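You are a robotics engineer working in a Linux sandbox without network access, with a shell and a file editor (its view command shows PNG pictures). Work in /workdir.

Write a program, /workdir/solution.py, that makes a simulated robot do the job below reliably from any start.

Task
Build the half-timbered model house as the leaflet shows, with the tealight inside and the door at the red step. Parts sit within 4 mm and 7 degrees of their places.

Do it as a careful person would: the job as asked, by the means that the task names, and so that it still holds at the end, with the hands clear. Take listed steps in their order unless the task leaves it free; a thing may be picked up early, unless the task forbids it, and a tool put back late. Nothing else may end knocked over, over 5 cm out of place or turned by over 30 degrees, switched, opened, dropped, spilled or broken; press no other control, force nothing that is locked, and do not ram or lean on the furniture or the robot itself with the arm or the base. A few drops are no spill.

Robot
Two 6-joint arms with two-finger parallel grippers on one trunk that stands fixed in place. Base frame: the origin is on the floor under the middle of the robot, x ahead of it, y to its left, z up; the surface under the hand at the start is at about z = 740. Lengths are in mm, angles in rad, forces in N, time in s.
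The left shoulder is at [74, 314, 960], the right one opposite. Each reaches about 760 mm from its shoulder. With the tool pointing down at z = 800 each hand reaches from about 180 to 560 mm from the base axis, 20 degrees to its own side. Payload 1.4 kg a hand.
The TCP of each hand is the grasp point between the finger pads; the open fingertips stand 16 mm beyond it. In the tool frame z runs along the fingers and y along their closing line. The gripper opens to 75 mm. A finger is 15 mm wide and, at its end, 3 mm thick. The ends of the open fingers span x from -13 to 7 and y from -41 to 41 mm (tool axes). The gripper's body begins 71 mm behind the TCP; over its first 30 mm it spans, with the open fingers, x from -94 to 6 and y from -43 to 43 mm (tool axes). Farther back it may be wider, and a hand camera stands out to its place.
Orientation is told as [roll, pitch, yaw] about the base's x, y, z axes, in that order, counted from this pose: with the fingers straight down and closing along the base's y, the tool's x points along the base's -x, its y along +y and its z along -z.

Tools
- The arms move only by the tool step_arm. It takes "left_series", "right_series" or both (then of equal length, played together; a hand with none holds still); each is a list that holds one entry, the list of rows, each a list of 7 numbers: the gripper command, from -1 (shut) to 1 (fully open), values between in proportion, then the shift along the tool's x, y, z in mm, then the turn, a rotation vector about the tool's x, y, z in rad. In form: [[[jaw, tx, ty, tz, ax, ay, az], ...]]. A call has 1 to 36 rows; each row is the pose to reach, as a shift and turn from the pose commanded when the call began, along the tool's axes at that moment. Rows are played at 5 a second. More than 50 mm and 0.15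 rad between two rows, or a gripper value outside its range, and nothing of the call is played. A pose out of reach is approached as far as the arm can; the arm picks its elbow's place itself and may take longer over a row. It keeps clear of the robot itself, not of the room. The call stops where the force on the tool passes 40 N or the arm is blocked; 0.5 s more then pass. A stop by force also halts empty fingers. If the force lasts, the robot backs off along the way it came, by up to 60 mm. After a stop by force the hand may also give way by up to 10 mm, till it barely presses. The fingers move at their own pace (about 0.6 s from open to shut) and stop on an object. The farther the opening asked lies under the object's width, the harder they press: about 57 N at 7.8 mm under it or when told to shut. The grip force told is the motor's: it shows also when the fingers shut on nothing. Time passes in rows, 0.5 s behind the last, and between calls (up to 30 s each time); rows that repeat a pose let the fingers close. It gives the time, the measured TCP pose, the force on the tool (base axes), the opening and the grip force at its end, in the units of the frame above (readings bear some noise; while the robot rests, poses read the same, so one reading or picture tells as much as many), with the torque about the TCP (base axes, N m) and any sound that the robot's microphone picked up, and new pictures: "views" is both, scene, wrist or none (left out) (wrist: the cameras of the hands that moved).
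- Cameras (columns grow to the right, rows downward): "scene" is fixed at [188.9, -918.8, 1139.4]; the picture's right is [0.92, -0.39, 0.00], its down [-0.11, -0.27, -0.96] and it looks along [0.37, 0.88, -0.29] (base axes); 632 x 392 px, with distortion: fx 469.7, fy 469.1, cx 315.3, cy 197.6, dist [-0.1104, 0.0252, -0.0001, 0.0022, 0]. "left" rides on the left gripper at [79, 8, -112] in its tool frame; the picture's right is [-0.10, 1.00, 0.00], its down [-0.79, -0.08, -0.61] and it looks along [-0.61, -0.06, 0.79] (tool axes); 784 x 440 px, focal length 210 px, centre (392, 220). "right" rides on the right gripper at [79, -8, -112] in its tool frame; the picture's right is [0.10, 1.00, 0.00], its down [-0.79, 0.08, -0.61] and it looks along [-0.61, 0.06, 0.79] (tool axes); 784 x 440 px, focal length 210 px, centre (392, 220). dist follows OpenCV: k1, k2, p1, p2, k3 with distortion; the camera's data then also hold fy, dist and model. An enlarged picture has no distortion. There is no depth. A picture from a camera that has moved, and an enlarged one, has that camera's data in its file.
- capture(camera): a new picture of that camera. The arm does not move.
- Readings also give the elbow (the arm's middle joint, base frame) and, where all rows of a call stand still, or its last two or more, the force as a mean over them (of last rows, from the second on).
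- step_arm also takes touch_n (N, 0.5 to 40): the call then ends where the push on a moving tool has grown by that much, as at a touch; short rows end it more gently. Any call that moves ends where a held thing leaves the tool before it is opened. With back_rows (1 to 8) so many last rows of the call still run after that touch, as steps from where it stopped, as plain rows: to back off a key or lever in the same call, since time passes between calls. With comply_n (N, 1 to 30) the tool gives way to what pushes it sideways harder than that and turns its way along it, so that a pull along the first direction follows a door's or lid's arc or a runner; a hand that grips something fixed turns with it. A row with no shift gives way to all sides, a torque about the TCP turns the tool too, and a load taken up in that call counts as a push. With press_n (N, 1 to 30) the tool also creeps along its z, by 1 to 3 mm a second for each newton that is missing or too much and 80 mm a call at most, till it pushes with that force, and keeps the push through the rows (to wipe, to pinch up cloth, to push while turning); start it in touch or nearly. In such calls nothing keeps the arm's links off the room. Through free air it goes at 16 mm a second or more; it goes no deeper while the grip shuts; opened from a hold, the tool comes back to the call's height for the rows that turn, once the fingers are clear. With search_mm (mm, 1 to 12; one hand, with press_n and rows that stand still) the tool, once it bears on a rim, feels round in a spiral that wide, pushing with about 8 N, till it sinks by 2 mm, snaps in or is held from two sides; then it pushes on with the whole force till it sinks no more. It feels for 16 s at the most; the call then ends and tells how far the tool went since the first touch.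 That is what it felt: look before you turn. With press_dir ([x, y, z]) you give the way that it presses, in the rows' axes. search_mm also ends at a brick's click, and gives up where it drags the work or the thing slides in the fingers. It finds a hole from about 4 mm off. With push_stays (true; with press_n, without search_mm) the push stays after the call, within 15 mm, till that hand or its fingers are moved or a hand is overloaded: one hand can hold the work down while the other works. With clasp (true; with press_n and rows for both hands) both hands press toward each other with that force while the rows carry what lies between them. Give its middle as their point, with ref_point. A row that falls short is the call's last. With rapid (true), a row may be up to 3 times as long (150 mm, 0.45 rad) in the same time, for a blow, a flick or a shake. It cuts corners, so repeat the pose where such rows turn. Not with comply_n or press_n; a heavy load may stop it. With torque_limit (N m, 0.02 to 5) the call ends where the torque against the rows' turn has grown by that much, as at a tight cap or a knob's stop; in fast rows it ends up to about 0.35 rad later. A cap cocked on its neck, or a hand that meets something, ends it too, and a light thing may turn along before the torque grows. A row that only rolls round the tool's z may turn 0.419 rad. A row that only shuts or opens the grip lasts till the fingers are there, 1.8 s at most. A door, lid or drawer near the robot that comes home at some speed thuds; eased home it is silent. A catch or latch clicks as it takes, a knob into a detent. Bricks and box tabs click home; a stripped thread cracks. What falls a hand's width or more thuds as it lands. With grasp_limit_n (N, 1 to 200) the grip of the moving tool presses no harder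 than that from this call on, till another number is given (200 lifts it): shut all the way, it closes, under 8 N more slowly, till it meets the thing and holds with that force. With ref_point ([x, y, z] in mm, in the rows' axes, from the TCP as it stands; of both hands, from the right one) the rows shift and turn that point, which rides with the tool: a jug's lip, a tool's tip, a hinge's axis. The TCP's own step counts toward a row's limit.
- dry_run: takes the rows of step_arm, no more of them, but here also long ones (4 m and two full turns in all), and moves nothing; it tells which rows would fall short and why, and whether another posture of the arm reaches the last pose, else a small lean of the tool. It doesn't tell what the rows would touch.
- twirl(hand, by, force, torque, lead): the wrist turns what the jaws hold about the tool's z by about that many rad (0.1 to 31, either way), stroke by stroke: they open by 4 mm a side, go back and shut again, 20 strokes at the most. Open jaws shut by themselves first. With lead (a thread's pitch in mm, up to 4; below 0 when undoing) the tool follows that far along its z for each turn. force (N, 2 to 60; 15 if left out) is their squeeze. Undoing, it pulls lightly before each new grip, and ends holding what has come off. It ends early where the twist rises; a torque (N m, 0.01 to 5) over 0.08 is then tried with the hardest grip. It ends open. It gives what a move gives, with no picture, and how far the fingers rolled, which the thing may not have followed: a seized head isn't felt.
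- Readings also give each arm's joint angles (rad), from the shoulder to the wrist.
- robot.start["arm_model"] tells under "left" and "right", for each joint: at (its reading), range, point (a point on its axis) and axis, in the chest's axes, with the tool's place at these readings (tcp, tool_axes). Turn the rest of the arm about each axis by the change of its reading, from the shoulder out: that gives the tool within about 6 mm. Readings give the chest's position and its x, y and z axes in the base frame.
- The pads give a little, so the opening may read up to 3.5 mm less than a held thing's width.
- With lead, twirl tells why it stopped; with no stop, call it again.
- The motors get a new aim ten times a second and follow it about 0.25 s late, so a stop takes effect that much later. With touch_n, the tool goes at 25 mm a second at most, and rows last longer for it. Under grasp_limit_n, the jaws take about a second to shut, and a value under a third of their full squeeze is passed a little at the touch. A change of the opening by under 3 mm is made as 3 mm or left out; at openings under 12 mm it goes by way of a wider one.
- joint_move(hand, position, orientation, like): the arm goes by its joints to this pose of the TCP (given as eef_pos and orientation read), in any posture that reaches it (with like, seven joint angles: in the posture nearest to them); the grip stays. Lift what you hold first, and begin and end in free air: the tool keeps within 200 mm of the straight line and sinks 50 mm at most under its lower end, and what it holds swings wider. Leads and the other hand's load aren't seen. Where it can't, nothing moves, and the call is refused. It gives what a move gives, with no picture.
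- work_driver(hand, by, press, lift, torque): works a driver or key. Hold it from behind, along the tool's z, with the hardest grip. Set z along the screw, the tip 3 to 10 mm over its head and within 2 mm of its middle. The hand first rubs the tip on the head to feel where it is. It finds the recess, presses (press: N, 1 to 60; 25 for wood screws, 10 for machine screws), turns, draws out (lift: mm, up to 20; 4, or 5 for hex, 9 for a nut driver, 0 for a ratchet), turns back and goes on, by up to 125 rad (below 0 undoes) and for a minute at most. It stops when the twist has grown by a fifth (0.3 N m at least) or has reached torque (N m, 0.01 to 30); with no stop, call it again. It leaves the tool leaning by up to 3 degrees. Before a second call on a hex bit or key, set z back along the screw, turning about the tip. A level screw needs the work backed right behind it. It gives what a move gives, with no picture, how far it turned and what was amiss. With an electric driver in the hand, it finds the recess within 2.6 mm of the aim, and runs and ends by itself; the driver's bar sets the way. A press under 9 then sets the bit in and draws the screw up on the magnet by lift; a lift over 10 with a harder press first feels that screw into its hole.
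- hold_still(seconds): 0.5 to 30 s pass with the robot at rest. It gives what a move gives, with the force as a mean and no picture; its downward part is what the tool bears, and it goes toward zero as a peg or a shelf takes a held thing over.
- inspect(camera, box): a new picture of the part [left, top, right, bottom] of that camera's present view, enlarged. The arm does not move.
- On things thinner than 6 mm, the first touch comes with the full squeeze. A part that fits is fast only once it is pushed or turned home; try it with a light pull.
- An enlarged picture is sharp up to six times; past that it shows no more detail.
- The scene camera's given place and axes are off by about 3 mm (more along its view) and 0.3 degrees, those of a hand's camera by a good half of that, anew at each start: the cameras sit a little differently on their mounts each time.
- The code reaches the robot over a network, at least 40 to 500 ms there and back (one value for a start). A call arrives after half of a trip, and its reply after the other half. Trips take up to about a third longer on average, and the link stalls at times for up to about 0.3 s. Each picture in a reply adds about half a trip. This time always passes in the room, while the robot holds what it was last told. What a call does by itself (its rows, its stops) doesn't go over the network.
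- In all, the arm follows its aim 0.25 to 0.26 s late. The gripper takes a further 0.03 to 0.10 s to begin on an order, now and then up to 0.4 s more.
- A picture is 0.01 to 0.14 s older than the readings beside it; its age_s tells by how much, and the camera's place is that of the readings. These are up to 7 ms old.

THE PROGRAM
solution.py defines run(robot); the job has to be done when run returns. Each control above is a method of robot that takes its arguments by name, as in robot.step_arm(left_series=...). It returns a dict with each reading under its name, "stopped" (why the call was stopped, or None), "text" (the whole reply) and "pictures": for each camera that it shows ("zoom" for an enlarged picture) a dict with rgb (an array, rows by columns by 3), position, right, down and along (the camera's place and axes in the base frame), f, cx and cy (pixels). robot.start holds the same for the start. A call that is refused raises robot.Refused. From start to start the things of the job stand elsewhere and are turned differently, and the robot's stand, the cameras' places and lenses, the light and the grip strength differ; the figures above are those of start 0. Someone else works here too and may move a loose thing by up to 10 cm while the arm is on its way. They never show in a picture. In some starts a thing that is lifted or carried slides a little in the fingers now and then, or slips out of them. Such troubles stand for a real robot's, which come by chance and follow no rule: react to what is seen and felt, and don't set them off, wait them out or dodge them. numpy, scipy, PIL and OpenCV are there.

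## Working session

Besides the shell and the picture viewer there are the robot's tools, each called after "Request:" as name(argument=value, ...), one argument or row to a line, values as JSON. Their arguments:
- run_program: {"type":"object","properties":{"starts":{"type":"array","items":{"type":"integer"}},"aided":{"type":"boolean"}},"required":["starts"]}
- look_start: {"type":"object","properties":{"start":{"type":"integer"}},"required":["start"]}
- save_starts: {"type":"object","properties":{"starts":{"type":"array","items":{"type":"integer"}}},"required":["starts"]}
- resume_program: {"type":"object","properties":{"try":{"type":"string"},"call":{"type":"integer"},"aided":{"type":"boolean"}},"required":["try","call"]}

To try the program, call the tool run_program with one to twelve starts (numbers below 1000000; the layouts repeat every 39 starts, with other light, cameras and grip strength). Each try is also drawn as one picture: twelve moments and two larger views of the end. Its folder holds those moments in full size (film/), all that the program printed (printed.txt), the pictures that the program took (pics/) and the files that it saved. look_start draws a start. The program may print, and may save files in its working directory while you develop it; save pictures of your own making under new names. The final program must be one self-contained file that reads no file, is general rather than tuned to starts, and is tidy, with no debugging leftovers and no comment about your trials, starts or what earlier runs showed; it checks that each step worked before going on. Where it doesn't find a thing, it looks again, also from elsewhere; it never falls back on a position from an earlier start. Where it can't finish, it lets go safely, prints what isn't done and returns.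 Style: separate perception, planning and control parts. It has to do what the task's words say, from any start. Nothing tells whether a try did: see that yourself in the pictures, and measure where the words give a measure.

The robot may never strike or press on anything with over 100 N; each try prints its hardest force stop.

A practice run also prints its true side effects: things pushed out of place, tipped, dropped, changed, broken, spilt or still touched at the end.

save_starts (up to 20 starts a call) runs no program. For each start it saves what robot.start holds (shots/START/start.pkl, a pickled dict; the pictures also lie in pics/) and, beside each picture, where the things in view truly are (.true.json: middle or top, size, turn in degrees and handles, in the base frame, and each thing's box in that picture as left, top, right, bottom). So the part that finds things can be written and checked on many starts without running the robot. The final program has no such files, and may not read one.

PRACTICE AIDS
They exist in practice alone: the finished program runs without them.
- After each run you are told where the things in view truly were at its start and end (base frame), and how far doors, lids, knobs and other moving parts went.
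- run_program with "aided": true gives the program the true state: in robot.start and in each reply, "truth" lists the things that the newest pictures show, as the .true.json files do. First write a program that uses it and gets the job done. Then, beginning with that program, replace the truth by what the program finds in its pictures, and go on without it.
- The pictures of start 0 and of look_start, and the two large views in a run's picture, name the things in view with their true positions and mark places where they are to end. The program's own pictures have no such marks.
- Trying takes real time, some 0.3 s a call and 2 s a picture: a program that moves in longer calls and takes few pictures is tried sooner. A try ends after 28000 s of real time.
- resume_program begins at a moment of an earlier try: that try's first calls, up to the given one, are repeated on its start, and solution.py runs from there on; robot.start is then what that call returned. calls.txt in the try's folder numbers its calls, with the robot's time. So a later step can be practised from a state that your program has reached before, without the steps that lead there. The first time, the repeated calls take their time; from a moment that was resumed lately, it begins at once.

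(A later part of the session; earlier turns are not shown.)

```bash
cd /workdir; cat src/50_room.py src/55_plan.py
```

```text
# ======================================================================
# Planning: keeping clear of things
# ======================================================================

TRAVEL_GAP = 15.0
SPARE_GAP = 22.0  # on top of that, where it costs no long detour
LINK_GAP = 55.0
NEAR = 10.0  # clearances beyond this are all as good
PILLAR = Shape([prism(circle(65, sides=8), -110, 130, HAND)])
JOINT_WEIGHTS = np.array([450.0, 450.0, 350.0, 250.0, 200.0, 150.0])  # mm of travel for one rad


def raise_to_top(heights, shape, place):
    """Raises a height map to the top of a shape."""
    for solid in shape.solids:
        corners = apply(place, solid.corners)
        (i0, j0), (i1, j1) = cells_of(corners.min(0) - CELL), cells_of(corners.max(0) + CELL) + 1
        normals = solid.planes[:, :3] @ place[:3, :3].T
        offsets = solid.planes[:, 3] + normals @ place[:3, 3] + 0.55 * CELL * np.hypot(*normals[:, :2].T)
        rise = np.where(np.abs(normals[:, 2]) < 1e-6, 1e-6, normals[:, 2])
        levels = (offsets - MAP_POINTS[i0:i1, j0:j1] @ normals[:, :2].T) / rise
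        top = levels[..., rise > 0].min(-1, initial=corners[:, 2].max())
        bottom = levels[..., rise < 0].max(-1, initial=corners[:, 2].min())
        heights[i0:i1, j0:j1] = np.maximum(heights[i0:i1, j0:j1], np.where(top >= bottom, top, 0))


def probe_depth(probing, probed, places):
    """How near the edges of one shape, at these poses in another's frame, come to that other."""
    points = apply(places, probing.probes).reshape(-1, 3)
    points = points[((points > probed.low - NEAR) & (points < probed.high + NEAR)).all(1)]
    return probed.depths(points).min() if len(points) else NEAR


def clearance(movers, tools, bodies):
    """How near shapes that ride on the tool come to the bodies, over these poses of the tool."""
    least = NEAR
    for shape, inner in movers:
        places = tools @ inner
        corners = apply(places, shape.corners)
        low, high = corners.min((0, 1)) - NEAR, corners.max((0, 1)) + NEAR
        for body in bodies:
            if (body.low < high).all() and (body.high > low).all():
                within = body.back @ places
                least = min(least, probe_depth(shape, body.shape, within), probe_depth(body.shape, shape, inverse(within)))
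                if least < 0:
                    return least
    return least


def cover_of(movers):
    return np.vstack([apply(inner, shape.cover) for shape, inner in movers])


class Body:
    """A shape that stands still."""

    def __init__(self, shape, place):
        self.shape, self.place, self.back = shape, place, inverse(place)
        corners = apply(place, shape.corners)
        self.low, self.high = corners.min(0), corners.max(0)


class Room:
    """What one arm has to keep clear of: exactly near things, and by height maps on the way."""

    def __init__(self, hand, floor, bodies, heights=None):
        self.hand, self.floor, self.bodies = hand, floor, bodies
        self.heights = floor.copy() if heights is None else heights
        for body in bodies if heights is None else ():
            raise_to_top(self.heights, body.shape, body.place)

    def including(self, body):
        heights = self.heights.copy()
        raise_to_top(heights, body.shape, body.place)
        return Room(self.hand, self.floor, self.bodies + [body], heights)

    def hand_ceiling(self):
        heights = self.heights.copy()
        raise_to_top(heights, PILLAR, pose(arm_base(self.hand.side)))
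        return cv2.dilate(heights, disc(TRAVEL_GAP)) + TRAVEL_GAP

    def link_ceiling(self):
        return cv2.dilate(self.heights, disc(LINK_GAP)) + LINK_GAP

    def link_headroom(self, points):
        balls = link_balls(points)
        return (balls[..., 2] - look_up(self.link_ceiling, balls)).min(-1)

    def headroom(self, q, cover):
        """How far the arm, and these points on its tool, stay above what travel has to clear."""
        points, _, tools = chain(q, self.hand.side)
        moved = apply(tools, cover)
        return np.minimum((moved[..., 2] - look_up(self.hand_ceiling, moved)).min(-1), self.link_headroom(points))

    def floor_clearance(self, movers, tools):
        moved = apply(tools, cover_of(movers))
        corners = apply(tools, np.vstack([apply(inner, shape.corners) for shape, inner in movers]))
        return min((moved[..., 2] - look_up(self.floor, moved)).min(), corners[..., 2].min() - TABLE_Z)

    def way_to_free_air(self, tool, guided, direction, cover, least):
        """Offsets that lead the tool by a guided shift, and then along a direction, into free air."""
        first = np.linspace(0, 1, 2 + int(np.linalg.norm(guided) / 15))[:, None] * guided
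        offsets = np.vstack([first, guided + np.arange(6, 220, 6)[:, None] * direction])
        q = joints_for(shifted(tool, offsets), self.hand.side)
        within = np.cumprod(joint_room(self.hand.reading_for(q)) > 0).sum()
        earliest = len(first) - 1 + int(np.ceil(least / 6))
        if within <= earliest:
            return None
        free = np.flatnonzero(self.headroom(q[earliest:within], cover) >= 0)
        if not len(free) or self.link_headroom(chain(q[0], self.hand.side)[0]) < -8:
            return None
        return offsets[:earliest + free[0] + 1], len(first) - 1

    def stopovers(self, start, goal, rng):
        """Postures through which a route may lead: some over each of its ends, and some at random."""
        side, nodes = self.hand.side, []
        for end in (start, goal):
            tool = forward(end, side)
            outward = unit((tool[:3, 3] - arm_base(side)) * (1, 1, 0))
            offsets = [UP * rise + outward * reach for rise in (40, 90, 150, 220) for reach in (0, -0.7 * rise, 0.5 * rise)]
            nodes += list(joints_for(shifted(tool, offsets), side)) + list(end - np.outer((0.12, 0.3, 0.5), np.eye(6)[1]))
        shares = np.clip(rng.uniform(-0.4, 1.4, (120, 1)), 0, 1)
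        jitter = rng.normal(size=(120, 6)) * [0.15, 0.2, 0.3, 0.3, 0.15, 0.2] + [0, -0.45, 0.1, 0.05, 0, 0]
        nodes = np.vstack([nodes, start + shares * (goal - start) + jitter * rng.uniform(0.4, 1.5, (120, 1))])
        return np.clip(nodes, JOINT_LOW + 0.1, JOINT_HIGH - 0.1)

    def route(self, start, goal, cover, rng):
        """Corners of a path in joint angles, and how deep it dips below the travel clearance."""
        ends = np.array([start, goal])
        allowance = np.minimum(self.headroom(ends, cover), 0)

        def dips(a, b):
            """How far a straight piece lies under the clearance that it needs, and under the one it should have."""
            for spacing in (45, 12):
                q = np.linspace(a, b, int(np.linalg.norm((b - a) * JOINT_WEIGHTS) / spacing) + 3)
                from_ends = np.linalg.norm((q[:, None] - ends) * JOINT_WEIGHTS, axis=2)
                wanted = [np.where(from_ends < 50, allowance, 0).min(1) - 1, np.minimum(0.2 * from_ends.min(1) - 6, SPARE_GAP)]
                lack = np.maximum(wanted - self.headroom(q, cover), 0).max(1)
                if lack[0] > 0:
                    break
            return lack

        if dips(start, goal).max() < 3:
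            return [start, goal], 0.0
        nodes = self.stopovers(start, goal, rng)
        nodes = np.vstack([ends, nodes[self.headroom(nodes, cover) > 8][:60]])
        lengths = np.linalg.norm((nodes[:, None] - nodes) * JOINT_WEIGHTS, axis=2) + 30
        known = {}
        while True:
            previous = dijkstra(lengths, indices=1, return_predecessors=True)[1]
            path = [0]
            while path[-1] != 1:
                path.append(previous[path[-1]])
            edges = [tuple(sorted(edge)) for edge in zip(path, path[1:])]
            fresh = [edge for edge in edges if edge not in known]
            if not fresh:
                return list(nodes[path]), max(known[edge][0] for edge in edges)
            for i, j in fresh:
                known[i, j] = dips(nodes[i], nodes[j])
                lengths[i, j] = lengths[j, i] = lengths[i, j] + known[i, j] @ (400, 8)
# ======================================================================
# Planning: which hand takes a part how, and the ways to and from it
# ======================================================================

LEANS = np.r_[-70:-40:5, -40:40:10, 40:71:5] * DEG
SLACK_TURNS = np.array([-45, -30, -15, 15, 30, 45]) * DEG  # the closing fingers turn a loose part
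SLACK_TILTS = np.array([-9, -6, -3, 3, 6, 9]) * DEG  # a racked part gives way in its slot
REGRASP_COST = 2.5
ENTRY_GAP = 3.0
HAND_CORNERS = np.vstack([PALM.corners, CAMERA_MOUNT.corners])


class Goal:
    """A pose for a part on a support (None: the table), which guides it over the given depth."""

    def __init__(self, support, place, depth, final=False):
        self.support, self.place, self.depth, self.final = support, place, depth, final

    @property
    def pose(self):
        return self.place if self.support is None else self.support.pose @ self.place

    @property
    def way_out(self):
        return self.pose[:3, 2] if self.depth else UP

    def variants(self, kind):
        return [Goal(self.support, self.place @ turn, self.depth, self.final) for turn in kind.turns]


class Grips:
    """Ways to hold a kind of part: the tool's poses in the part's frame, with widths and costs."""

    def __init__(self, kind):
        rows = [(point, angle - np.pi / 2 + flip, lean, width, cost + 0.7 * (lean / (45 * DEG)) ** 2)
                for point, angle, width, cost in kind.holds for flip in (0, np.pi) for lean in LEANS]
        self.pads, rolls, leans, self.widths, self.costs = (np.array(column, float) for column in zip(*rows))
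        turns = rot_z(rolls) @ rot_y(leans) @ FINGERS_DOWN
        self.tools = pose(self.pads - PAD * turns[:, :, 2], turns)
        self.usual = (np.round(leans / DEG) % 10 == 0) & (self.costs - 0.7 * (leans / (45 * DEG)) ** 2 < 0.39)


grips_for = functools.cache(Grips)


def guided_depth(thing):
    """How far a thing has to be drawn out of where it is."""
    if thing.support is None:
        return 0.0
    return thing.kind.depth if thing.support.kind is PLINTH else RACK_DEPTH


def posture_costs(hand, tools, margin=0.0):
    """The cost of reaching each tool pose; infinite where the arm can't."""
    q = joints_for(tools, hand.side)
    costs = np.full(q.shape[:-1], np.inf)
    near = joint_room(q) > -0.12
    q = q[near]
    room = joint_room(q - hand.error_at(q)) - margin
    costs[near] = np.where(room > 0, 1.5 * np.maximum(1 - room / 0.4, 0) ** 2 + 0.4 * (q[:, 4] - np.pi / 2) ** 2, np.inf)
    return costs


def free_height(depth):
    """About how far a part that is guided over this depth has to rise to be carried off."""
    return depth + (45 if depth > 50 else 18)


def station_costs(room, tools, ways, depth):
    """Rough costs of working at these tool poses, with a part that is guided along the ways."""
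    costs = posture_costs(room.hand, shifted(tools, ways * free_height(depth)))
    near = np.isfinite(costs)
    corners = apply(tools[near], HAND_CORNERS)
    clear = (corners[..., 2] - look_up(room.heights, corners)).min(-1) > 0
    costs[near] = np.where(clear, (costs[near] + posture_costs(room.hand, tools[near])) / 2, np.inf)
    return costs


def tightness(distance, least):
    return np.inf if distance < least else 1.5 * max(0.0, 1 - distance / NEAR) ** 2


class Leg:
    """Corners of a way from a station into free air, as shifts of the tool, and the hand's opening on it."""

    def __init__(self, cost=np.inf, corners=(), opening=FULL_OPENING):
        self.cost, self.corners, self.opening = cost, corners, opening


def empty_leg(room, part, tool, openings):
    """The best way for the open hand to a part that stands in the room, or away from it."""
    across = tool[:3, 1]
    upward = unit(UP - across * across[2])
    directions = [-tool[:3, 2]] + ([upward] if upward @ tool[:3, 2] > -0.97 else [])
    best, crowded = Leg(), room.including(part)
    for (opening, cost), direction in itertools.product(openings, directions):
        movers = hand_bodies(opening)
        way = cost < best.cost and crowded.way_to_free_air(tool, np.zeros(3), direction, cover_of(movers), 30)
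        if not way:
            continue
        tools = shifted(tool, way[0][1::2])
        cost += np.linalg.norm(way[0][-1]) / 400
        cost += tightness(min(room.floor_clearance(movers[2:], tools), clearance(movers[2:], tools, crowded.bodies)), 3.5)
        if cost < best.cost and min(room.floor_clearance(movers[:2], tools), clearance(movers[:2], tools, [part])) > 0.4:
            cost += tightness(clearance(movers[:2], tools, room.bodies), 2.0)
            if cost < best.cost:
                best = Leg(cost, [way[0][-1]], opening)
    return best


def laden_leg(room, kind, grip, width, tool, depth):
    """The best way for a hand with a part in it between free air and the part's seat."""
    held = [(kind.hull, inverse(grip))]
    movers = hand_bodies(width)
    out = (tool @ inverse(grip))[:3, 2] if depth else UP
    home = unit((arm_base(room.hand.side) - tool[:3, 3]) * [1, 1, 0])
    guided = out * (depth + ENTRY_GAP)
    for cost, direction in ((0.0, out), (0.2, unit(UP + 0.5 * home)), (0.4, unit(UP + 1.5 * home))):
        way = room.way_to_free_air(tool, guided, direction, cover_of(movers + held), 10)
        if not way:
            continue
        offsets, entry = way
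        tools = shifted(tool, offsets)
        if cost and clearance(held, tools[entry + 1::2], room.bodies) < 1.2:
            continue
        cost += tightness(min(room.floor_clearance(movers[2:], tools[:1]), clearance(movers[2:], tools[::2], room.bodies)), 3.5)
        cost += tightness(clearance(movers[:2], tools[::2], room.bodies), 2.0)
        if np.isfinite(cost):
            return Leg(cost, [guided, offsets[-1]], width)
    return Leg()


class Taking:
    """A hand takes a part: the grip that it ends with, and the tool's pose on the part as it lies."""

    def __init__(self, room, kind, place, depth, grip, station, width, cost):
        self.hand, self.grip, self.station, self.width = room.hand, grip, station, width
        tool = place @ station
        slack = gap(grip, station)[1]
        gaps = (FULL_OPENING,) if slack > 12 * DEG else (24, 14)
        self.approach = empty_leg(room, Body(kind.hull, place), tool,
                                  [(min(width + extra, FULL_OPENING), 0.6 * k) for k, extra in enumerate(gaps)])
        self.lift = laden_leg(room, kind, grip, width, tool, depth) if np.isfinite(self.approach.cost) else Leg()
        self.cost = cost + self.approach.cost + self.lift.cost


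class Setting:
    """A hand sets a part down at a goal."""

    def __init__(self, room, kind, goal, grip, width, cost=0.0):
        self.hand, self.goal, self.grip = room.hand, goal, grip
        tool = goal.pose @ grip
        self.entry = laden_leg(room, kind, grip, width, tool, goal.depth)
        openings = [(min(width + extra, FULL_OPENING), 0.4 * k) for k, extra in enumerate((18, 11))]
        self.retreat = empty_leg(room, Body(kind.hull, goal.pose), tool, openings) if np.isfinite(self.entry.cost) else Leg()
        self.cost = cost + self.entry.cost + self.retreat.cost


class Takings:
    """All ways for one hand to take a part that lies at a given pose, checked only when asked for."""

    def __init__(self, room, kind, place, depth, slack=True):
        self.room, self.kind, self.place, self.depth = room, kind, place, depth
        self.grips = grips = grips_for(kind)
        tweaks = [(np.eye(3), 0.0)]
        if slack and depth == 0:
            tweaks += [(rot_exp(place[2, :3] * angle), 1.5 + abs(angle) / (15 * DEG))
                       for angle in SLACK_TURNS if abs(angle) * len(kind.turns) < 3]
        elif slack and depth == RACK_DEPTH:
            along = np.cross(grips.tools[:, :3, 1], UP)
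            tweaks += [(Rotation.from_rotvec(along * angle).as_matrix(), 0.3 + (angle / (4.5 * DEG)) ** 2) for angle in SLACK_TILTS]
        self.stations = np.array([turned_about(grips.tools, grips.pads, turn) for turn, _ in tweaks])
        self.rough = station_costs(room, place @ self.stations, place[:3, 2] if depth else UP, depth)
        self.rough += grips.costs + np.array([cost for _, cost in tweaks])[:, None]
        self.costs = self.rough.min(0)
        self.checked = {}

    def check(self, number):
        """The best real taking with this grip; its cost replaces the rough one."""
        if number not in self.checked:
            grips = self.grips
            tries = [Taking(self.room, self.kind, self.place, self.depth, grips.tools[number], self.stations[k, number],
                            grips.widths[number], self.rough[k, number])
                     for k in np.argsort(self.rough[:, number])[:2] if np.isfinite(self.rough[k, number])]
            self.checked[number] = min(tries, key=lambda each: each.cost)
            self.costs[number] = self.checked[number].cost
        return self.checked[number]

    def least_cost(self, most=6):
        for _ in range(most):
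            if np.isinf(self.costs.min()) or self.costs.argmin() in self.checked:
                break
            self.check(self.costs.argmin())
        return min((each.cost for each in self.checked.values()), default=np.inf)


class Settings:
    """All ways for one hand to set a part down at a goal, checked only when asked for."""

    def __init__(self, room, kind, goal, wanted=slice(None)):
        self.room, self.kind, self.goals, self.grips = room, kind, goal.variants(kind), grips_for(kind)
        tools = np.array([each.pose for each in self.goals])[:, None] @ self.grips.tools[wanted]
        self.costs = np.full((len(self.goals), len(self.grips.tools)), np.inf)
        self.costs[:, wanted] = station_costs(room, tools, goal.way_out, goal.depth)
        self.checked = {}

    def check(self, turn, number):
        if (turn, number) not in self.checked:
            self.checked[turn, number] = Setting(self.room, self.kind, self.goals[turn], self.grips.tools[number],
                                                 self.grips.widths[number], self.costs[turn, number])
            self.costs[turn, number] = self.checked[turn, number].cost
        return self.checked[turn, number]


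class Transfer:
    def __init__(self, taking=None, setting=None):
        self.taking, self.setting, self.thing = taking, setting, None
        self.cost = np.inf if taking is None else taking.cost + setting.cost


def rough_cost(pairs):
    return min((takings.costs + settings.costs).min() for takings, settings in pairs)


def best_transfer(pairs, most=60, limit=np.inf):
    """The cheapest transfer among pairs of takings and settings of the same hand."""
    best = Transfer()
    for _ in range(most):
        totals = [takings.costs + settings.costs for takings, settings in pairs]
        pick = int(np.argmin([total.min() for total in totals]))
        if totals[pick].min() >= min(best.cost - 0.5, limit):
            break
        (takings, settings), (turn, number) = pairs[pick], np.unravel_index(totals[pick].argmin(), totals[pick].shape)
        if np.isfinite(takings.check(number).cost):
            best = min(best, Transfer(takings.check(number), settings.check(turn, number)), key=lambda each: each.cost)
    return best


class Planner:
    def __init__(self, world):
        self.world, self.ground, self.rng = world, None, np.random.default_rng(0)
        self.waiting = {}  # for each hand, the joint angles at which it waits while the other works

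    def standing(self, without=()):
        """The robot's stand and the things, but for some; those in a hand or lost don't count."""
        return [Body(STAND, np.eye(4))] + [Body(thing.kind.hull, thing.pose) for thing in self.world.things
                                           if thing not in without and thing.support not in self.world.hands and thing.known]

    def loose_parts(self):
        return [thing for thing in self.world.things if thing.support is None and thing.known and thing.kind.holds]

    def free_table(self, bodies, overhang):
        """How far each cell of the map lies from these bodies, from foreign things and from the table's edge."""
        return np.minimum(distance_within(Room(None, self.ground.heights, bodies).heights <= TABLE_Z),
                          self.ground.inland + overhang)

    def room(self, hand, without=(), other_joints=()):
        """The room for one hand, without some things; the other arm waits, or stands in each of the given postures."""
        other, = (each for each in self.world.hands if each is not hand)
        bodies = self.standing(without) + [Body(PILLAR, pose(arm_base(other.side)))]
        movers = hand_bodies(FULL_OPENING) + [(thing.kind.hull, thing.place) for thing in self.world.riders(other)]
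        for joints in other_joints or [self.waiting[other]]:
            points, _, tool = chain(joints, other.side)
            bodies += [Body(shape, tool @ inner) for shape, inner in movers]
            bodies += [Body(LINK_BALL, pose(centre)) for centre in link_balls(points)]
        return Room(hand, self.ground.heights, bodies)

    def takings(self, thing):
        return [Takings(self.room(hand, [thing]), thing.kind, thing.pose, guided_depth(thing)) for hand in self.world.hands]

    @staticmethod
    def pairs(all_takings, goal):
        return [(takings, Settings(takings.room, takings.kind, goal, np.isfinite(takings.costs))) for takings in all_takings]

    def next_transfer(self, things, goals):
        """Which of the like things to move next, toward which of the goals, and how; None if there is no way."""
        takings = [self.takings(thing) for thing in things]
        pairs = [[self.pairs(each, goal) for goal in goals] for each in takings]
        rough = np.minimum([[rough_cost(each) for each in row] for row in pairs], 20)
        matched = sorted(zip(*linear_sum_assignment(rough ** 2)), key=lambda match: rough[match])
        best = Transfer()
        for i, j in matched:
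            transfer = best_transfer(pairs[i][j], limit=best.cost)
            if transfer.cost < best.cost:
                best, transfer.thing = transfer, things[i]
            if best.cost < 2 * REGRASP_COST:
                return best
        for i, j in matched:
            cost, transfer = self.regrasp(things[i], takings[i], goals[j], best.cost)
            if cost < best.cost:
                transfer.thing = things[i]
                return transfer
        return best if best.thing else None

    def rests_for(self, thing, bodies):
        """Goals at which a part can be left standing for a new grip."""
        kind, fallen = thing.kind, thing.support is None and thing.pose[2, 2] < 0.9
        lying = self.table_rests(kind, bodies, thing.pose[:3, :3]) if fallen else []
        racks = [(rack, place) for rack in self.world.things for racked, place in RACKED.get(rack.kind, ())
                 if np.allclose(racked.hull.high[:2], kind.hull.high[:2]) and kind.depth == racked.depth]
        if racks:
            turns = np.arange(2) * np.pi / 2 if kind.stand else [0]
            goals = [Goal(rack, place @ pose(rotation=rot_z(turn)), RACK_DEPTH) for rack, place in racks for turn in turns
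                     if all(gap(rider.place, place)[0] > 15 for rider in self.world.riders(rack) if rider is not thing)]
            return lying + goals + [Goal(each.support, each.place @ pose(rotation=rot_z(np.pi)), each.depth)
                                    for each in goals if len(kind.turns) == 1]
        return lying + self.table_rests(kind, bodies)

    def table_rests(self, kind, bodies, turn=np.eye(3)):
        places = pose(self.rng.uniform((200, -560, 0), (600, 560, 0), (3000, 3)), rot_z(self.rng.uniform(-np.pi, np.pi, 3000)))
        places = places @ kind.lying(turn, TABLE_Z)
        roomy = look_up(self.free_table(bodies, 10), apply(places, kind.hull.cover)).min(1) > 22
        return [Goal(None, place, 0.0) for place in places[roomy][:150]]

    def regrasp(self, thing, takings, goal, limit=np.inf):
        """The cost of reaching a goal by way of a rest, and the transfer to that rest."""
        kind = thing.kind
        for each in takings:
            for number in np.argsort(each.costs)[:25]:
                if np.isfinite(each.costs[number]) and sum(np.isfinite(t.cost) for t in each.checked.values()) < 8:
                    each.check(number)
            each.costs[[number not in each.checked for number in range(len(each.costs))]] = np.inf
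        finals = [Settings(each.room, kind, goal) for each in takings]
        options = []
        for rest in self.rests_for(thing, self.standing([thing])):
            first = self.pairs(takings, rest)
            if rough_cost(first) < limit:
                second = [(Takings(each.room, kind, rest.pose, rest.depth, False), each) for each in finals]
                options.append((rough_cost(first) + rough_cost(second) + REGRASP_COST, first, second))
        best = limit, Transfer()
        for rough, first, second in sorted(options, key=lambda option: option[0])[:12]:
            if rough > best[0] - 1.5:
                break
            there = best_transfer(first, 12)
            cost = there.cost + REGRASP_COST + (best_transfer(second, 20).cost if there.cost < best[0] else 0)
            if cost < best[0]:
                best = cost, there
        return best

    def clearing(self, thing, kept_free):
        """A transfer that takes a part off some room that is needed, to where it is easy to take again."""
        takings = self.takings(thing)
        later = [each.room.including(kept_free[-1]) for each in takings]
        options = [self.pairs(takings, rest) for rest in self.rests_for(thing, self.standing([thing]) + kept_free)]
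        best = Transfer()
        for pairs in sorted(options, key=rough_cost)[:12]:
            transfer = best_transfer(pairs, 12)
            if transfer.cost < best.cost:
                transfer.cost += min(Takings(room, thing.kind, transfer.setting.goal.pose, 0.0, False).least_cost() for room in later)
                best = min(best, transfer, key=lambda each: each.cost)
        best.thing = thing
        return best if np.isfinite(best.cost) else None

    def setting_for(self, hand, thing, goals):
        """The best way to set down a held thing as it now sits in the fingers."""
        room, grip = self.room(hand), inverse(thing.place)
        costs = [station_costs(room, (goal.pose @ grip)[None], goal.way_out, goal.depth)[0] for goal in goals]
        tries = [Setting(room, thing.kind, goals[k], grip, hand.opening, costs[k])
                 for k in np.argsort(costs)[:8] if np.isfinite(costs[k])]
        return min((each for each in tries if np.isfinite(each.cost)), key=lambda each: each.cost, default=None)
```

```bash
cd /workdir; cat src/56_shove.py src/57_site.py
```

```text
# ======================================================================
# Planning: shoving a thing over the table with the shut fingertips
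# ======================================================================

SHOVE_LENGTHS = (40.0, 85.0)
SHOVE_SHARES = np.linspace(0, 1, 7)
SHOVE_GAP = 4.0  # from the fingertips to the wall before they push
YAW_STEPS = 48
TIPS = np.vstack([finger.outline[finger.outline[:, 2] > -35][::2, :3] for finger in FINGERS.values()])
SHOVE_TURNS = np.array([rot_y(-lean * DEG) @ rot_x(tilt * DEG) @ rot_z(roll * DEG) @ FINGERS_DOWN
                        for lean in (*range(-10, 41, 10), 46, 51, 55, 58, 61) for tilt in (-20, 0, 20)
                        for roll in (-90, -70, -45, 0, 45, 70, 90)])
SHOVE_REACH = 735.0
AWKWARD = 7.0  # a taking that costs more is worth a shove first
LANE = Shape([block(-40, 220, -90, 90, -10, 100, HAND)])  # the room that a leaning hand needs before a part


def reach_to(spots):
    """How far positions, given as complex numbers, lie from the nearer arm."""
    return np.minimum(*(np.abs(spots - complex(*arm_base(side)[:2])) for side in (-1, 1)))


class Shoves:
    """Where each shove takes a kind of thing, in its own frame: positions as complex numbers, and yaws."""

    def __init__(self, kind):
        radius = 0.85 * np.linalg.norm(kind.hull.high[:2])  # at which the table's friction acts
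        rows = [(*shove, length * np.clip(radius / 45, 0.55, 1)) for shove in kind.shoves for length in SHOVE_LENGTHS]
        self.points, self.headings, self.walls, self.highest, self.lengths = (np.array(column, float) for column in zip(*rows))
        self.contacts = contacts = self.points[:, 0] + 1j * self.points[:, 1]
        ways = np.exp(1j * self.headings)
        spins = (contacts.conj() * ways).imag / radius ** 2 + 1e-9
        self.yaws = np.outer(spins * self.lengths / np.abs(ways + 1j * spins * contacts), SHOVE_SHARES)
        self.spots = (ways / (1j * spins))[:, None] * (np.exp(1j * self.yaws) - 1)

    def path(self, number):
        spots = self.spots[number]
        return pose(np.c_[spots.real, spots.imag, 0 * SHOVE_SHARES], rot_z(self.yaws[number]))


shoves_for = functools.cache(Shoves)


class Shove:
    """One hand's shove. The thing's path and the tool's poses are given in the thing's first frame."""

    def __init__(self, hand, thing, number, tools, tip, approach, retreat):
        self.hand, self.thing, self.contact = hand, thing, number // len(SHOVE_LENGTHS)
        self.path, self.tools, self.tip = shoves_for(thing.kind).path(number), tools, tip
        self.approach, self.retreat = approach, retreat


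def shove_tools(hand, thing, number):
    """For each turn of the tool: its poses along a shove, the same drawn back from the wall, and its touching point."""
    shoves = shoves_for(thing.kind)
    path = thing.pose @ shoves.path(number)
    contacts = apply(path, shoves.points[number])
    ways = path[:, :3, :3] @ rot_z(shoves.headings[number])[:, 0]
    outward = contacts[0] - arm_base(hand.side)
    turns = rot_z(np.arctan2(outward[1], outward[0])) @ SHOVE_TURNS
    points = TIPS @ np.swapaxes(turns, 1, 2)
    lowest = points[..., 2].min(1)
    ahead = np.where(points[..., 2] < lowest[:, None] + shoves.walls[number], points @ ways[0], -np.inf)
    touching = ahead > ahead.max(1, keepdims=True) - 1
    touch = (points * touching[..., None]).sum(1) / touching.sum(1)[:, None]
    low = touch[:, 2] - lowest < shoves.highest[number]
    tools = pose(contacts[:, None] - np.c_[touch[:, :2], lowest][low], turns[low])
    return tools, shifted(tools, 1.5 * UP - SHOVE_GAP * ways[:, None]), np.einsum("ni,nij->nj", touch[low], turns[low])


def rough_shove_costs(room, tools):
    costs = np.maximum(station_costs(room, tools[0], UP, 0), station_costs(room, tools[-1], UP, 0))
    return costs + 1.5 * (1 + tools[0, :, 2, 2]) / (1 - np.cos(45 * DEG))


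def hand_for_shove(rooms, thing, number):
    """The best way to carry out a shove; None if neither hand can."""
    options = []
    for room in (each for each in rooms if (each.hand, number // len(SHOVE_LENGTHS)) not in thing.futile):
        tools, apart, tips = shove_tools(room.hand, thing, number)
        costs = rough_shove_costs(room, tools)
        options += [(costs[k], room, tools[:, k], apart[:, k], tips[k]) for k in np.flatnonzero(np.isfinite(costs))]
    for _, room, tools, apart, tip in sorted(options, key=lambda option: option[0])[:12]:
        if min(clearance(hand_bodies(0), tools, room.bodies), room.floor_clearance(hand_bodies(0)[2:], tools)) > 5:
            places = thing.pose @ shoves_for(thing.kind).path(number)
            legs = [empty_leg(room, Body(thing.kind.hull, places[k]), apart[k], [(0.0, 0.0)]) for k in (0, -1)]
            if np.isfinite(legs[0].cost + legs[1].cost):
                return Shove(room.hand, thing, number, inverse(thing.pose) @ np.r_[apart[:1], tools[1:]], tip, *legs)
    return None


class Leeway:
    """How much room a kind of thing has on the table, at each position and yaw."""

    def __init__(self, free, kind):
        corners = cv2.convexHull(np.float32(kind.hull.corners[:, :2]))[:, 0] @ (1, 1j)
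        rim = np.concatenate([np.linspace(a, b, int(abs(b - a) / 16) + 2) for a, b in zip(corners, np.roll(corners, 1))])
        size, maps = int(np.abs(rim).max() / CELL) + 1, []
        for yaw in np.arange(YAW_STEPS) * 2 * np.pi / YAW_STEPS:
            cells, kernel = np.round(rim * np.exp(1j * yaw) / CELL) + size * (1 + 1j), np.zeros((2 * size + 1,) * 2, np.uint8)
            kernel[cells.real.astype(int), cells.imag.astype(int)] = 1
            maps.append(cv2.erode(np.uint8(np.minimum(free, 255)), kernel))
        self.maps = np.array(maps)

    def at(self, spots, yaws):
        cells = cells_of(np.stack([spots.real, spots.imag], -1))
        steps = np.rint(yaws * YAW_STEPS / (2 * np.pi)).astype(int) % YAW_STEPS
        return self.maps[steps, cells[..., 0], cells[..., 1]].astype(float)


class Outcomes:
    """Places to which a few shoves bring a thing, each with its effort and the shoves that lead there."""

    def __init__(self, thing, leeway, firsts, rounds, region):
        shoves, self.thing = shoves_for(thing.kind), thing
        spots, yaws = np.array([complex(*thing.pose[:2, 3])]), np.array([yaw_of(thing.pose)])
        efforts, self.routes = np.zeros(1), np.full((1, rounds), -1)
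        least_gap, frontier = min(leeway.at(spots, yaws)[0] - 3, 15), np.zeros(1, int)
        for step in range(rounds):
            parents, numbers = (grid.ravel() for grid in np.meshgrid(frontier, firsts if step == 0 else range(len(shoves.spots))))
            new_spots = spots[parents, None] + np.exp(1j * yaws[parents, None]) * shoves.spots[numbers, 2::2]
            new_yaws = yaws[parents, None] + shoves.yaws[numbers, 2::2]
            gaps = leeway.at(new_spots, new_yaws).min(1)
            new_efforts = efforts[parents] + 0.5 + shoves.lengths[numbers] / 400 + np.maximum(30 - gaps, 0) / 40
            touched = reach_to(spots[parents] + np.exp(1j * yaws[parents]) * shoves.contacts[numbers])
            new_efforts += np.maximum(touched - SHOVE_REACH + 30, 0) / 40
            good = np.flatnonzero((gaps >= least_gap) & region(new_spots[:, -1]) & ((touched < SHOVE_REACH) | (step == 0)))
            good = good[np.argsort(new_efforts[good])]
            known, routes = len(spots), self.routes[parents[good]]
            routes[:, step] = numbers[good]
            spots, yaws, efforts = np.r_[spots, new_spots[good, -1]], np.r_[yaws, new_yaws[good, -1]], np.r_[efforts, new_efforts[good]]
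            keys = np.round(spots / 16) + 100 * np.round(yaws % (2 * np.pi) / (8 * DEG))
            kept = np.sort(np.unique(keys, return_index=True)[1])
            spots, yaws, efforts, self.routes = spots[kept], yaws[kept], efforts[kept], np.r_[self.routes, routes][kept]
            frontier = np.random.default_rng(0).permutation(np.arange(known, len(kept)))[:1200]
        self.places = pose(np.c_[spots.real, spots.imag, np.full(len(spots), thing.pose[2, 3])], rot_z(yaws))
        self.efforts, self.gaps, self.reaches = efforts, leeway.at(spots, yaws), reach_to(spots)

    def sweep(self, number):
        """The poses through which the thing passes on the way to one of the places."""
        places = [self.thing.pose]
        for shove in self.routes[number][self.routes[number] >= 0]:
            places += list(places[-1] @ shoves_for(self.thing.kind).path(shove)[2::2])
        return np.array(places)


def possible_shoves(rooms, thing):
    return {number: shove for number in range(len(shoves_for(thing.kind).spots))
            if (shove := hand_for_shove(rooms, thing, number))}


def plan_fetch(planner, thing):
    """A shove toward a place where a part is easier to take; None if there is none."""
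    if thing.support is not None or thing.pose[2, 2] < 0.99 or not thing.kind.shoves:
        return None
    kind, rooms = thing.kind, [planner.room(hand, [thing]) for hand in planner.world.hands]
    shoves, farthest = possible_shoves(rooms, thing), max(reach_to(complex(*thing.pose[:2, 3])), 620) + 0.3 * kind.hull.radius
    leeway = Leeway(planner.free_table(planner.standing([thing]), 0), kind)
    outcomes = Outcomes(thing, leeway, np.array(list(shoves), int), 4,
                        lambda spots: (spots.real > 230) & (reach_to(spots) < farthest))
    totals = outcomes.efforts + np.maximum(outcomes.reaches - 600, 0) / 60 + 0.7 * (outcomes.routes[:, 0] >= 0)
    tried = np.unique(np.r_[0, np.argsort(totals)[:60], np.argsort(totals - planner.rng.gumbel(size=len(totals)))[:90]])

    def takings(number):
        return [Takings(room, kind, outcomes.places[number], 0.0) for room in rooms]

    options = sorted(((totals[k], takings(k), k) for k in tried),
                     key=lambda option: option[0] + min(each.costs.min() for each in option[1]))
    _, best = min((total + min(15, *(each.least_cost() for each in ways)), k)
                  for rank, (total, ways, k) in enumerate(options) if rank < 20 or k == 0)
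    return shoves.get(outcomes.routes[best, 0])


def plan_unblocking(planner, thing):
    """A move that takes a loose part out from between an arm and a part that it can't get at; None if there is none."""
    spot = thing.pose[:3, 3]
    home = min((arm_base(hand.side) - spot for hand in planner.world.hands), key=np.linalg.norm)
    lane = Body(LANE, flat_pose(*spot[:2], TABLE_Z, np.arctan2(home[1], home[0])))
    loose = [each for each in planner.loose_parts()
             if each is not thing and clearance([(each.kind.hull, np.eye(4))], each.pose[None], [lane]) < 0]
    for each in sorted(loose, key=lambda each: gap(each.pose, thing.pose)[0]):
        if move := planner.clearing(each, [lane]) or plan_fetch(planner, each):
            return move
    return None


def plan_move(planner, things, goals):
    """The next move toward having one of some like parts at one of the goals; None if there is none."""
    transfer = planner.next_transfer(things, goals)
    if transfer:
        return transfer.taking.cost > AWKWARD and plan_fetch(planner, transfer.thing) or transfer
    moves = (plan(planner, thing) for plan in (plan_fetch, plan_unblocking) for thing in things)
    return next(filter(None, moves), None)
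# ======================================================================
# Planning: where the house is built, and where the cameras look from
# ======================================================================

HOUSE_ROOM = Shape([block(-115, 115, -90, 90, 0, 245, WOOD)])
DEMANDING = (PLASTER_PANEL, BRICK_PANEL, WINDOW_PANEL, DOOR_PANEL, FRAME, GABLE, RIDGE, ROOF)
CLEARING_COST = 3.0


@functools.cache
def seat_tools(kind):
    """For each seat of a kind: the grips with which the hand clears the house, and their tool poses over the seat."""
    grips, bodies, out = grips_for(kind), [], []
    for step in LEAFLET:
        bodies += [Body(each.hull, place) for each, place in step]
        for seat in (place for each, place in step if each is kind):
            others = [body for body in bodies if body.place is not seat]
            ways = [(number, seat @ turn @ grips.tools[number]) for turn in kind.turns for number in np.flatnonzero(grips.usual)]
            numbers, tools = zip(*(way for way in ways
                                   if clearance(hand_bodies(grips.widths[way[0]] + 11), way[1][None], others) > 3))
            out.append((np.array(numbers), shifted(np.array(tools), seat[:3, 2] * (45 if kind is ROOF else free_height(kind.depth)))))
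    return out


def site_costs(planner, sites):
    """How hard the house would be to build with the plinth at each site."""
    total = np.zeros(len(sites))
    for kind in DEMANDING:
        things = [thing for thing in planner.world.things if thing.kind is kind and thing.known]
        grips = grips_for(kind)
        over_table = apply(grips.tools, HAND_CORNERS)[..., 2].min(1) + kind.stand > 6
        anew = np.where(over_table, grips.costs + 2 * REGRASP_COST, np.inf)
        costs = np.full((len(sites), len(seat_tools(kind)), len(things)), 25.0)
        for hand, takings in zip(planner.world.hands, zip(*map(planner.takings, things))):
            rests = things[0].support is None or any(np.isfinite(each.costs).any() for each in takings)
            taking = np.array([np.minimum(each.costs, anew if rests else np.inf) for each in takings])
            for seat, (numbers, tools) in enumerate(seat_tools(kind)):
                setting = posture_costs(hand, sites[:, None] @ tools, 0.03)
                costs[:, seat] = np.minimum(costs[:, seat], (1.5 * setting[:, None] + taking[:, numbers]).min(-1))
        total += [matrix[linear_sum_assignment(matrix)].sum() for matrix in costs]
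    return total


def best_sites(planner, plinth, shoves, without):
    """Some of the sites that shoves lead to, the best first: each with its cost, its first shove and the way there."""
    leeway = Leeway(planner.free_table(planner.standing([plinth] + without), 25), PLINTH)
    outcomes = Outcomes(plinth, leeway, np.array(list(shoves), int), 7,
                        lambda spots: (spots.real < max(450, plinth.pose[0, 3] + 20)) & (np.abs(spots.imag - 30) < 220))
    efforts = outcomes.efforts + np.maximum(45 - outcomes.gaps, 0) / 12
    luck = np.random.default_rng(0).gumbel(size=len(efforts))
    tried = np.r_[0, np.argsort(0.7 * efforts + np.abs(outcomes.places[:, 0, 3] - 310) / 25 - luck)[:250]]
    totals = efforts[tried] + site_costs(planner, outcomes.places[tried]) - 1.0 * (tried == 0)
    return [(totals[k], shoves.get(outcomes.routes[tried[k], 0]), outcomes.sweep(tried[k])) for k in np.argsort(totals)[:40]]


def plan_site(planner, plinth):
    """The next step toward a site where the arms reach the whole house: a shove, a transfer that clears the way, or None."""
    shoves = possible_shoves([planner.room(hand, [plinth]) for hand in planner.world.hands], plinth)
    cost, shove, sweep = best_sites(planner, plinth, shoves, [])[0]
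    loose = planner.loose_parts()
    options = []
    for free_cost, _, way in best_sites(planner, plinth, shoves, loose):
        in_the_way = [thing for thing in loose
                      if clearance([(PLINTH.hull, np.eye(4))], way[1:], [Body(thing.kind.hull, thing.pose)]) < NEAR] if len(way) > 1 else []
        if in_the_way:
            options.append((free_cost + CLEARING_COST * len(in_the_way), in_the_way, way))
    for free_cost, in_the_way, way in sorted(options, key=lambda option: option[0])[:3]:
        kept_free = [Body(PLINTH.hull, place) for place in way] + [Body(HOUSE_ROOM, way[-1])]
        transfer = free_cost < cost and planner.clearing(in_the_way[0], kept_free)
        if transfer:
            return transfer, way[-1]
    return shove, sweep[-1]


def viewpoint(room, cover, target, distance, elevation, rng, penalty):
    """Joint angles from which the hand's camera has a view of a point; the penalty judges joints and camera places."""
    hand, count = room.hand, 5000
    distances = distance * rng.uniform(0.8, 1.3, count)
    elevations = np.clip(elevation + rng.normal(0, 0.2, count), 0.25, 1.5)
    aside = rng.uniform((-0.6, 0.3), (0.6, 0.55), (count, 2))  # of the point in the picture, away from the fingers
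    toward = rot_z(rng.uniform(-np.pi, np.pi, count)) @ rot_y(np.pi / 2 + elevations)
    turns = toward @ rot_z(np.pi / 2 + rng.normal(0, 0.7, count)) @ rot_y(aside[:, 0]) @ rot_x(-aside[:, 1])
    cameras = target - toward[:, :, 2] * distances[:, None]
    q = joints_for(pose(cameras, turns) @ inverse(hand.camera.place), hand.side)
    costs = 3 * np.log(distances / distance) ** 2 + 3 * (elevations - elevation) ** 2 + 0.3 * (q[:, 4] - np.pi / 2) ** 2
    near = joint_room(q) > 0.2
    q, costs = q[near], costs[near]
    costs += np.linalg.norm((q - hand.joints) * JOINT_WEIGHTS, axis=1) / 1500 + penalty(q, cameras[near])
    best = np.argsort(costs)[:250]
    best = best[room.headroom(q[best], cover) > 25] if len(best) else best
    return q[best[0]] if len(best) else None


def waiting_joints(room, house, rng):
    """A posture out of the other arm's way, with the house in view."""
    side = room.hand.side

    def in_the_way(q, _):
        points, _, tools = chain(q, side)
        spots = np.concatenate([points[:, 2:5], apply(tools, HAND_CORNERS), tools[:, None, :3, 3]], 1)
        return np.maximum(300 + side * spots[..., 1].T, 0).max(0) / 30 + np.maximum(tools[:, 0, 3] - 380, 0) / 100

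    return viewpoint(room, cover_of(hand_bodies(FULL_OPENING)), apply(house, (0, 0, 125)), 450, 30 * DEG, rng, in_the_way)


def watching_joints(room, spot, face, rng):
    """A posture with a view of a spot along a given line; None if the present one will do, or there is none."""
    hand = room.hand

    def askew(_, cameras):
        return 8 * np.maximum(0.55 - np.abs(unit(spot - cameras) @ face), 0)

    across, down, along = apply(inverse(hand.camera.pose), spot)
    if askew(None, hand.camera.pose[:3, 3]) < 1.6 and abs(across) < 1.5 * along and 0.1 * along < -down < 0.9 * along:
        return None
    return viewpoint(room, cover_of(hand_bodies(FULL_OPENING)), spot, 420, 30 * DEG, rng, askew)
```

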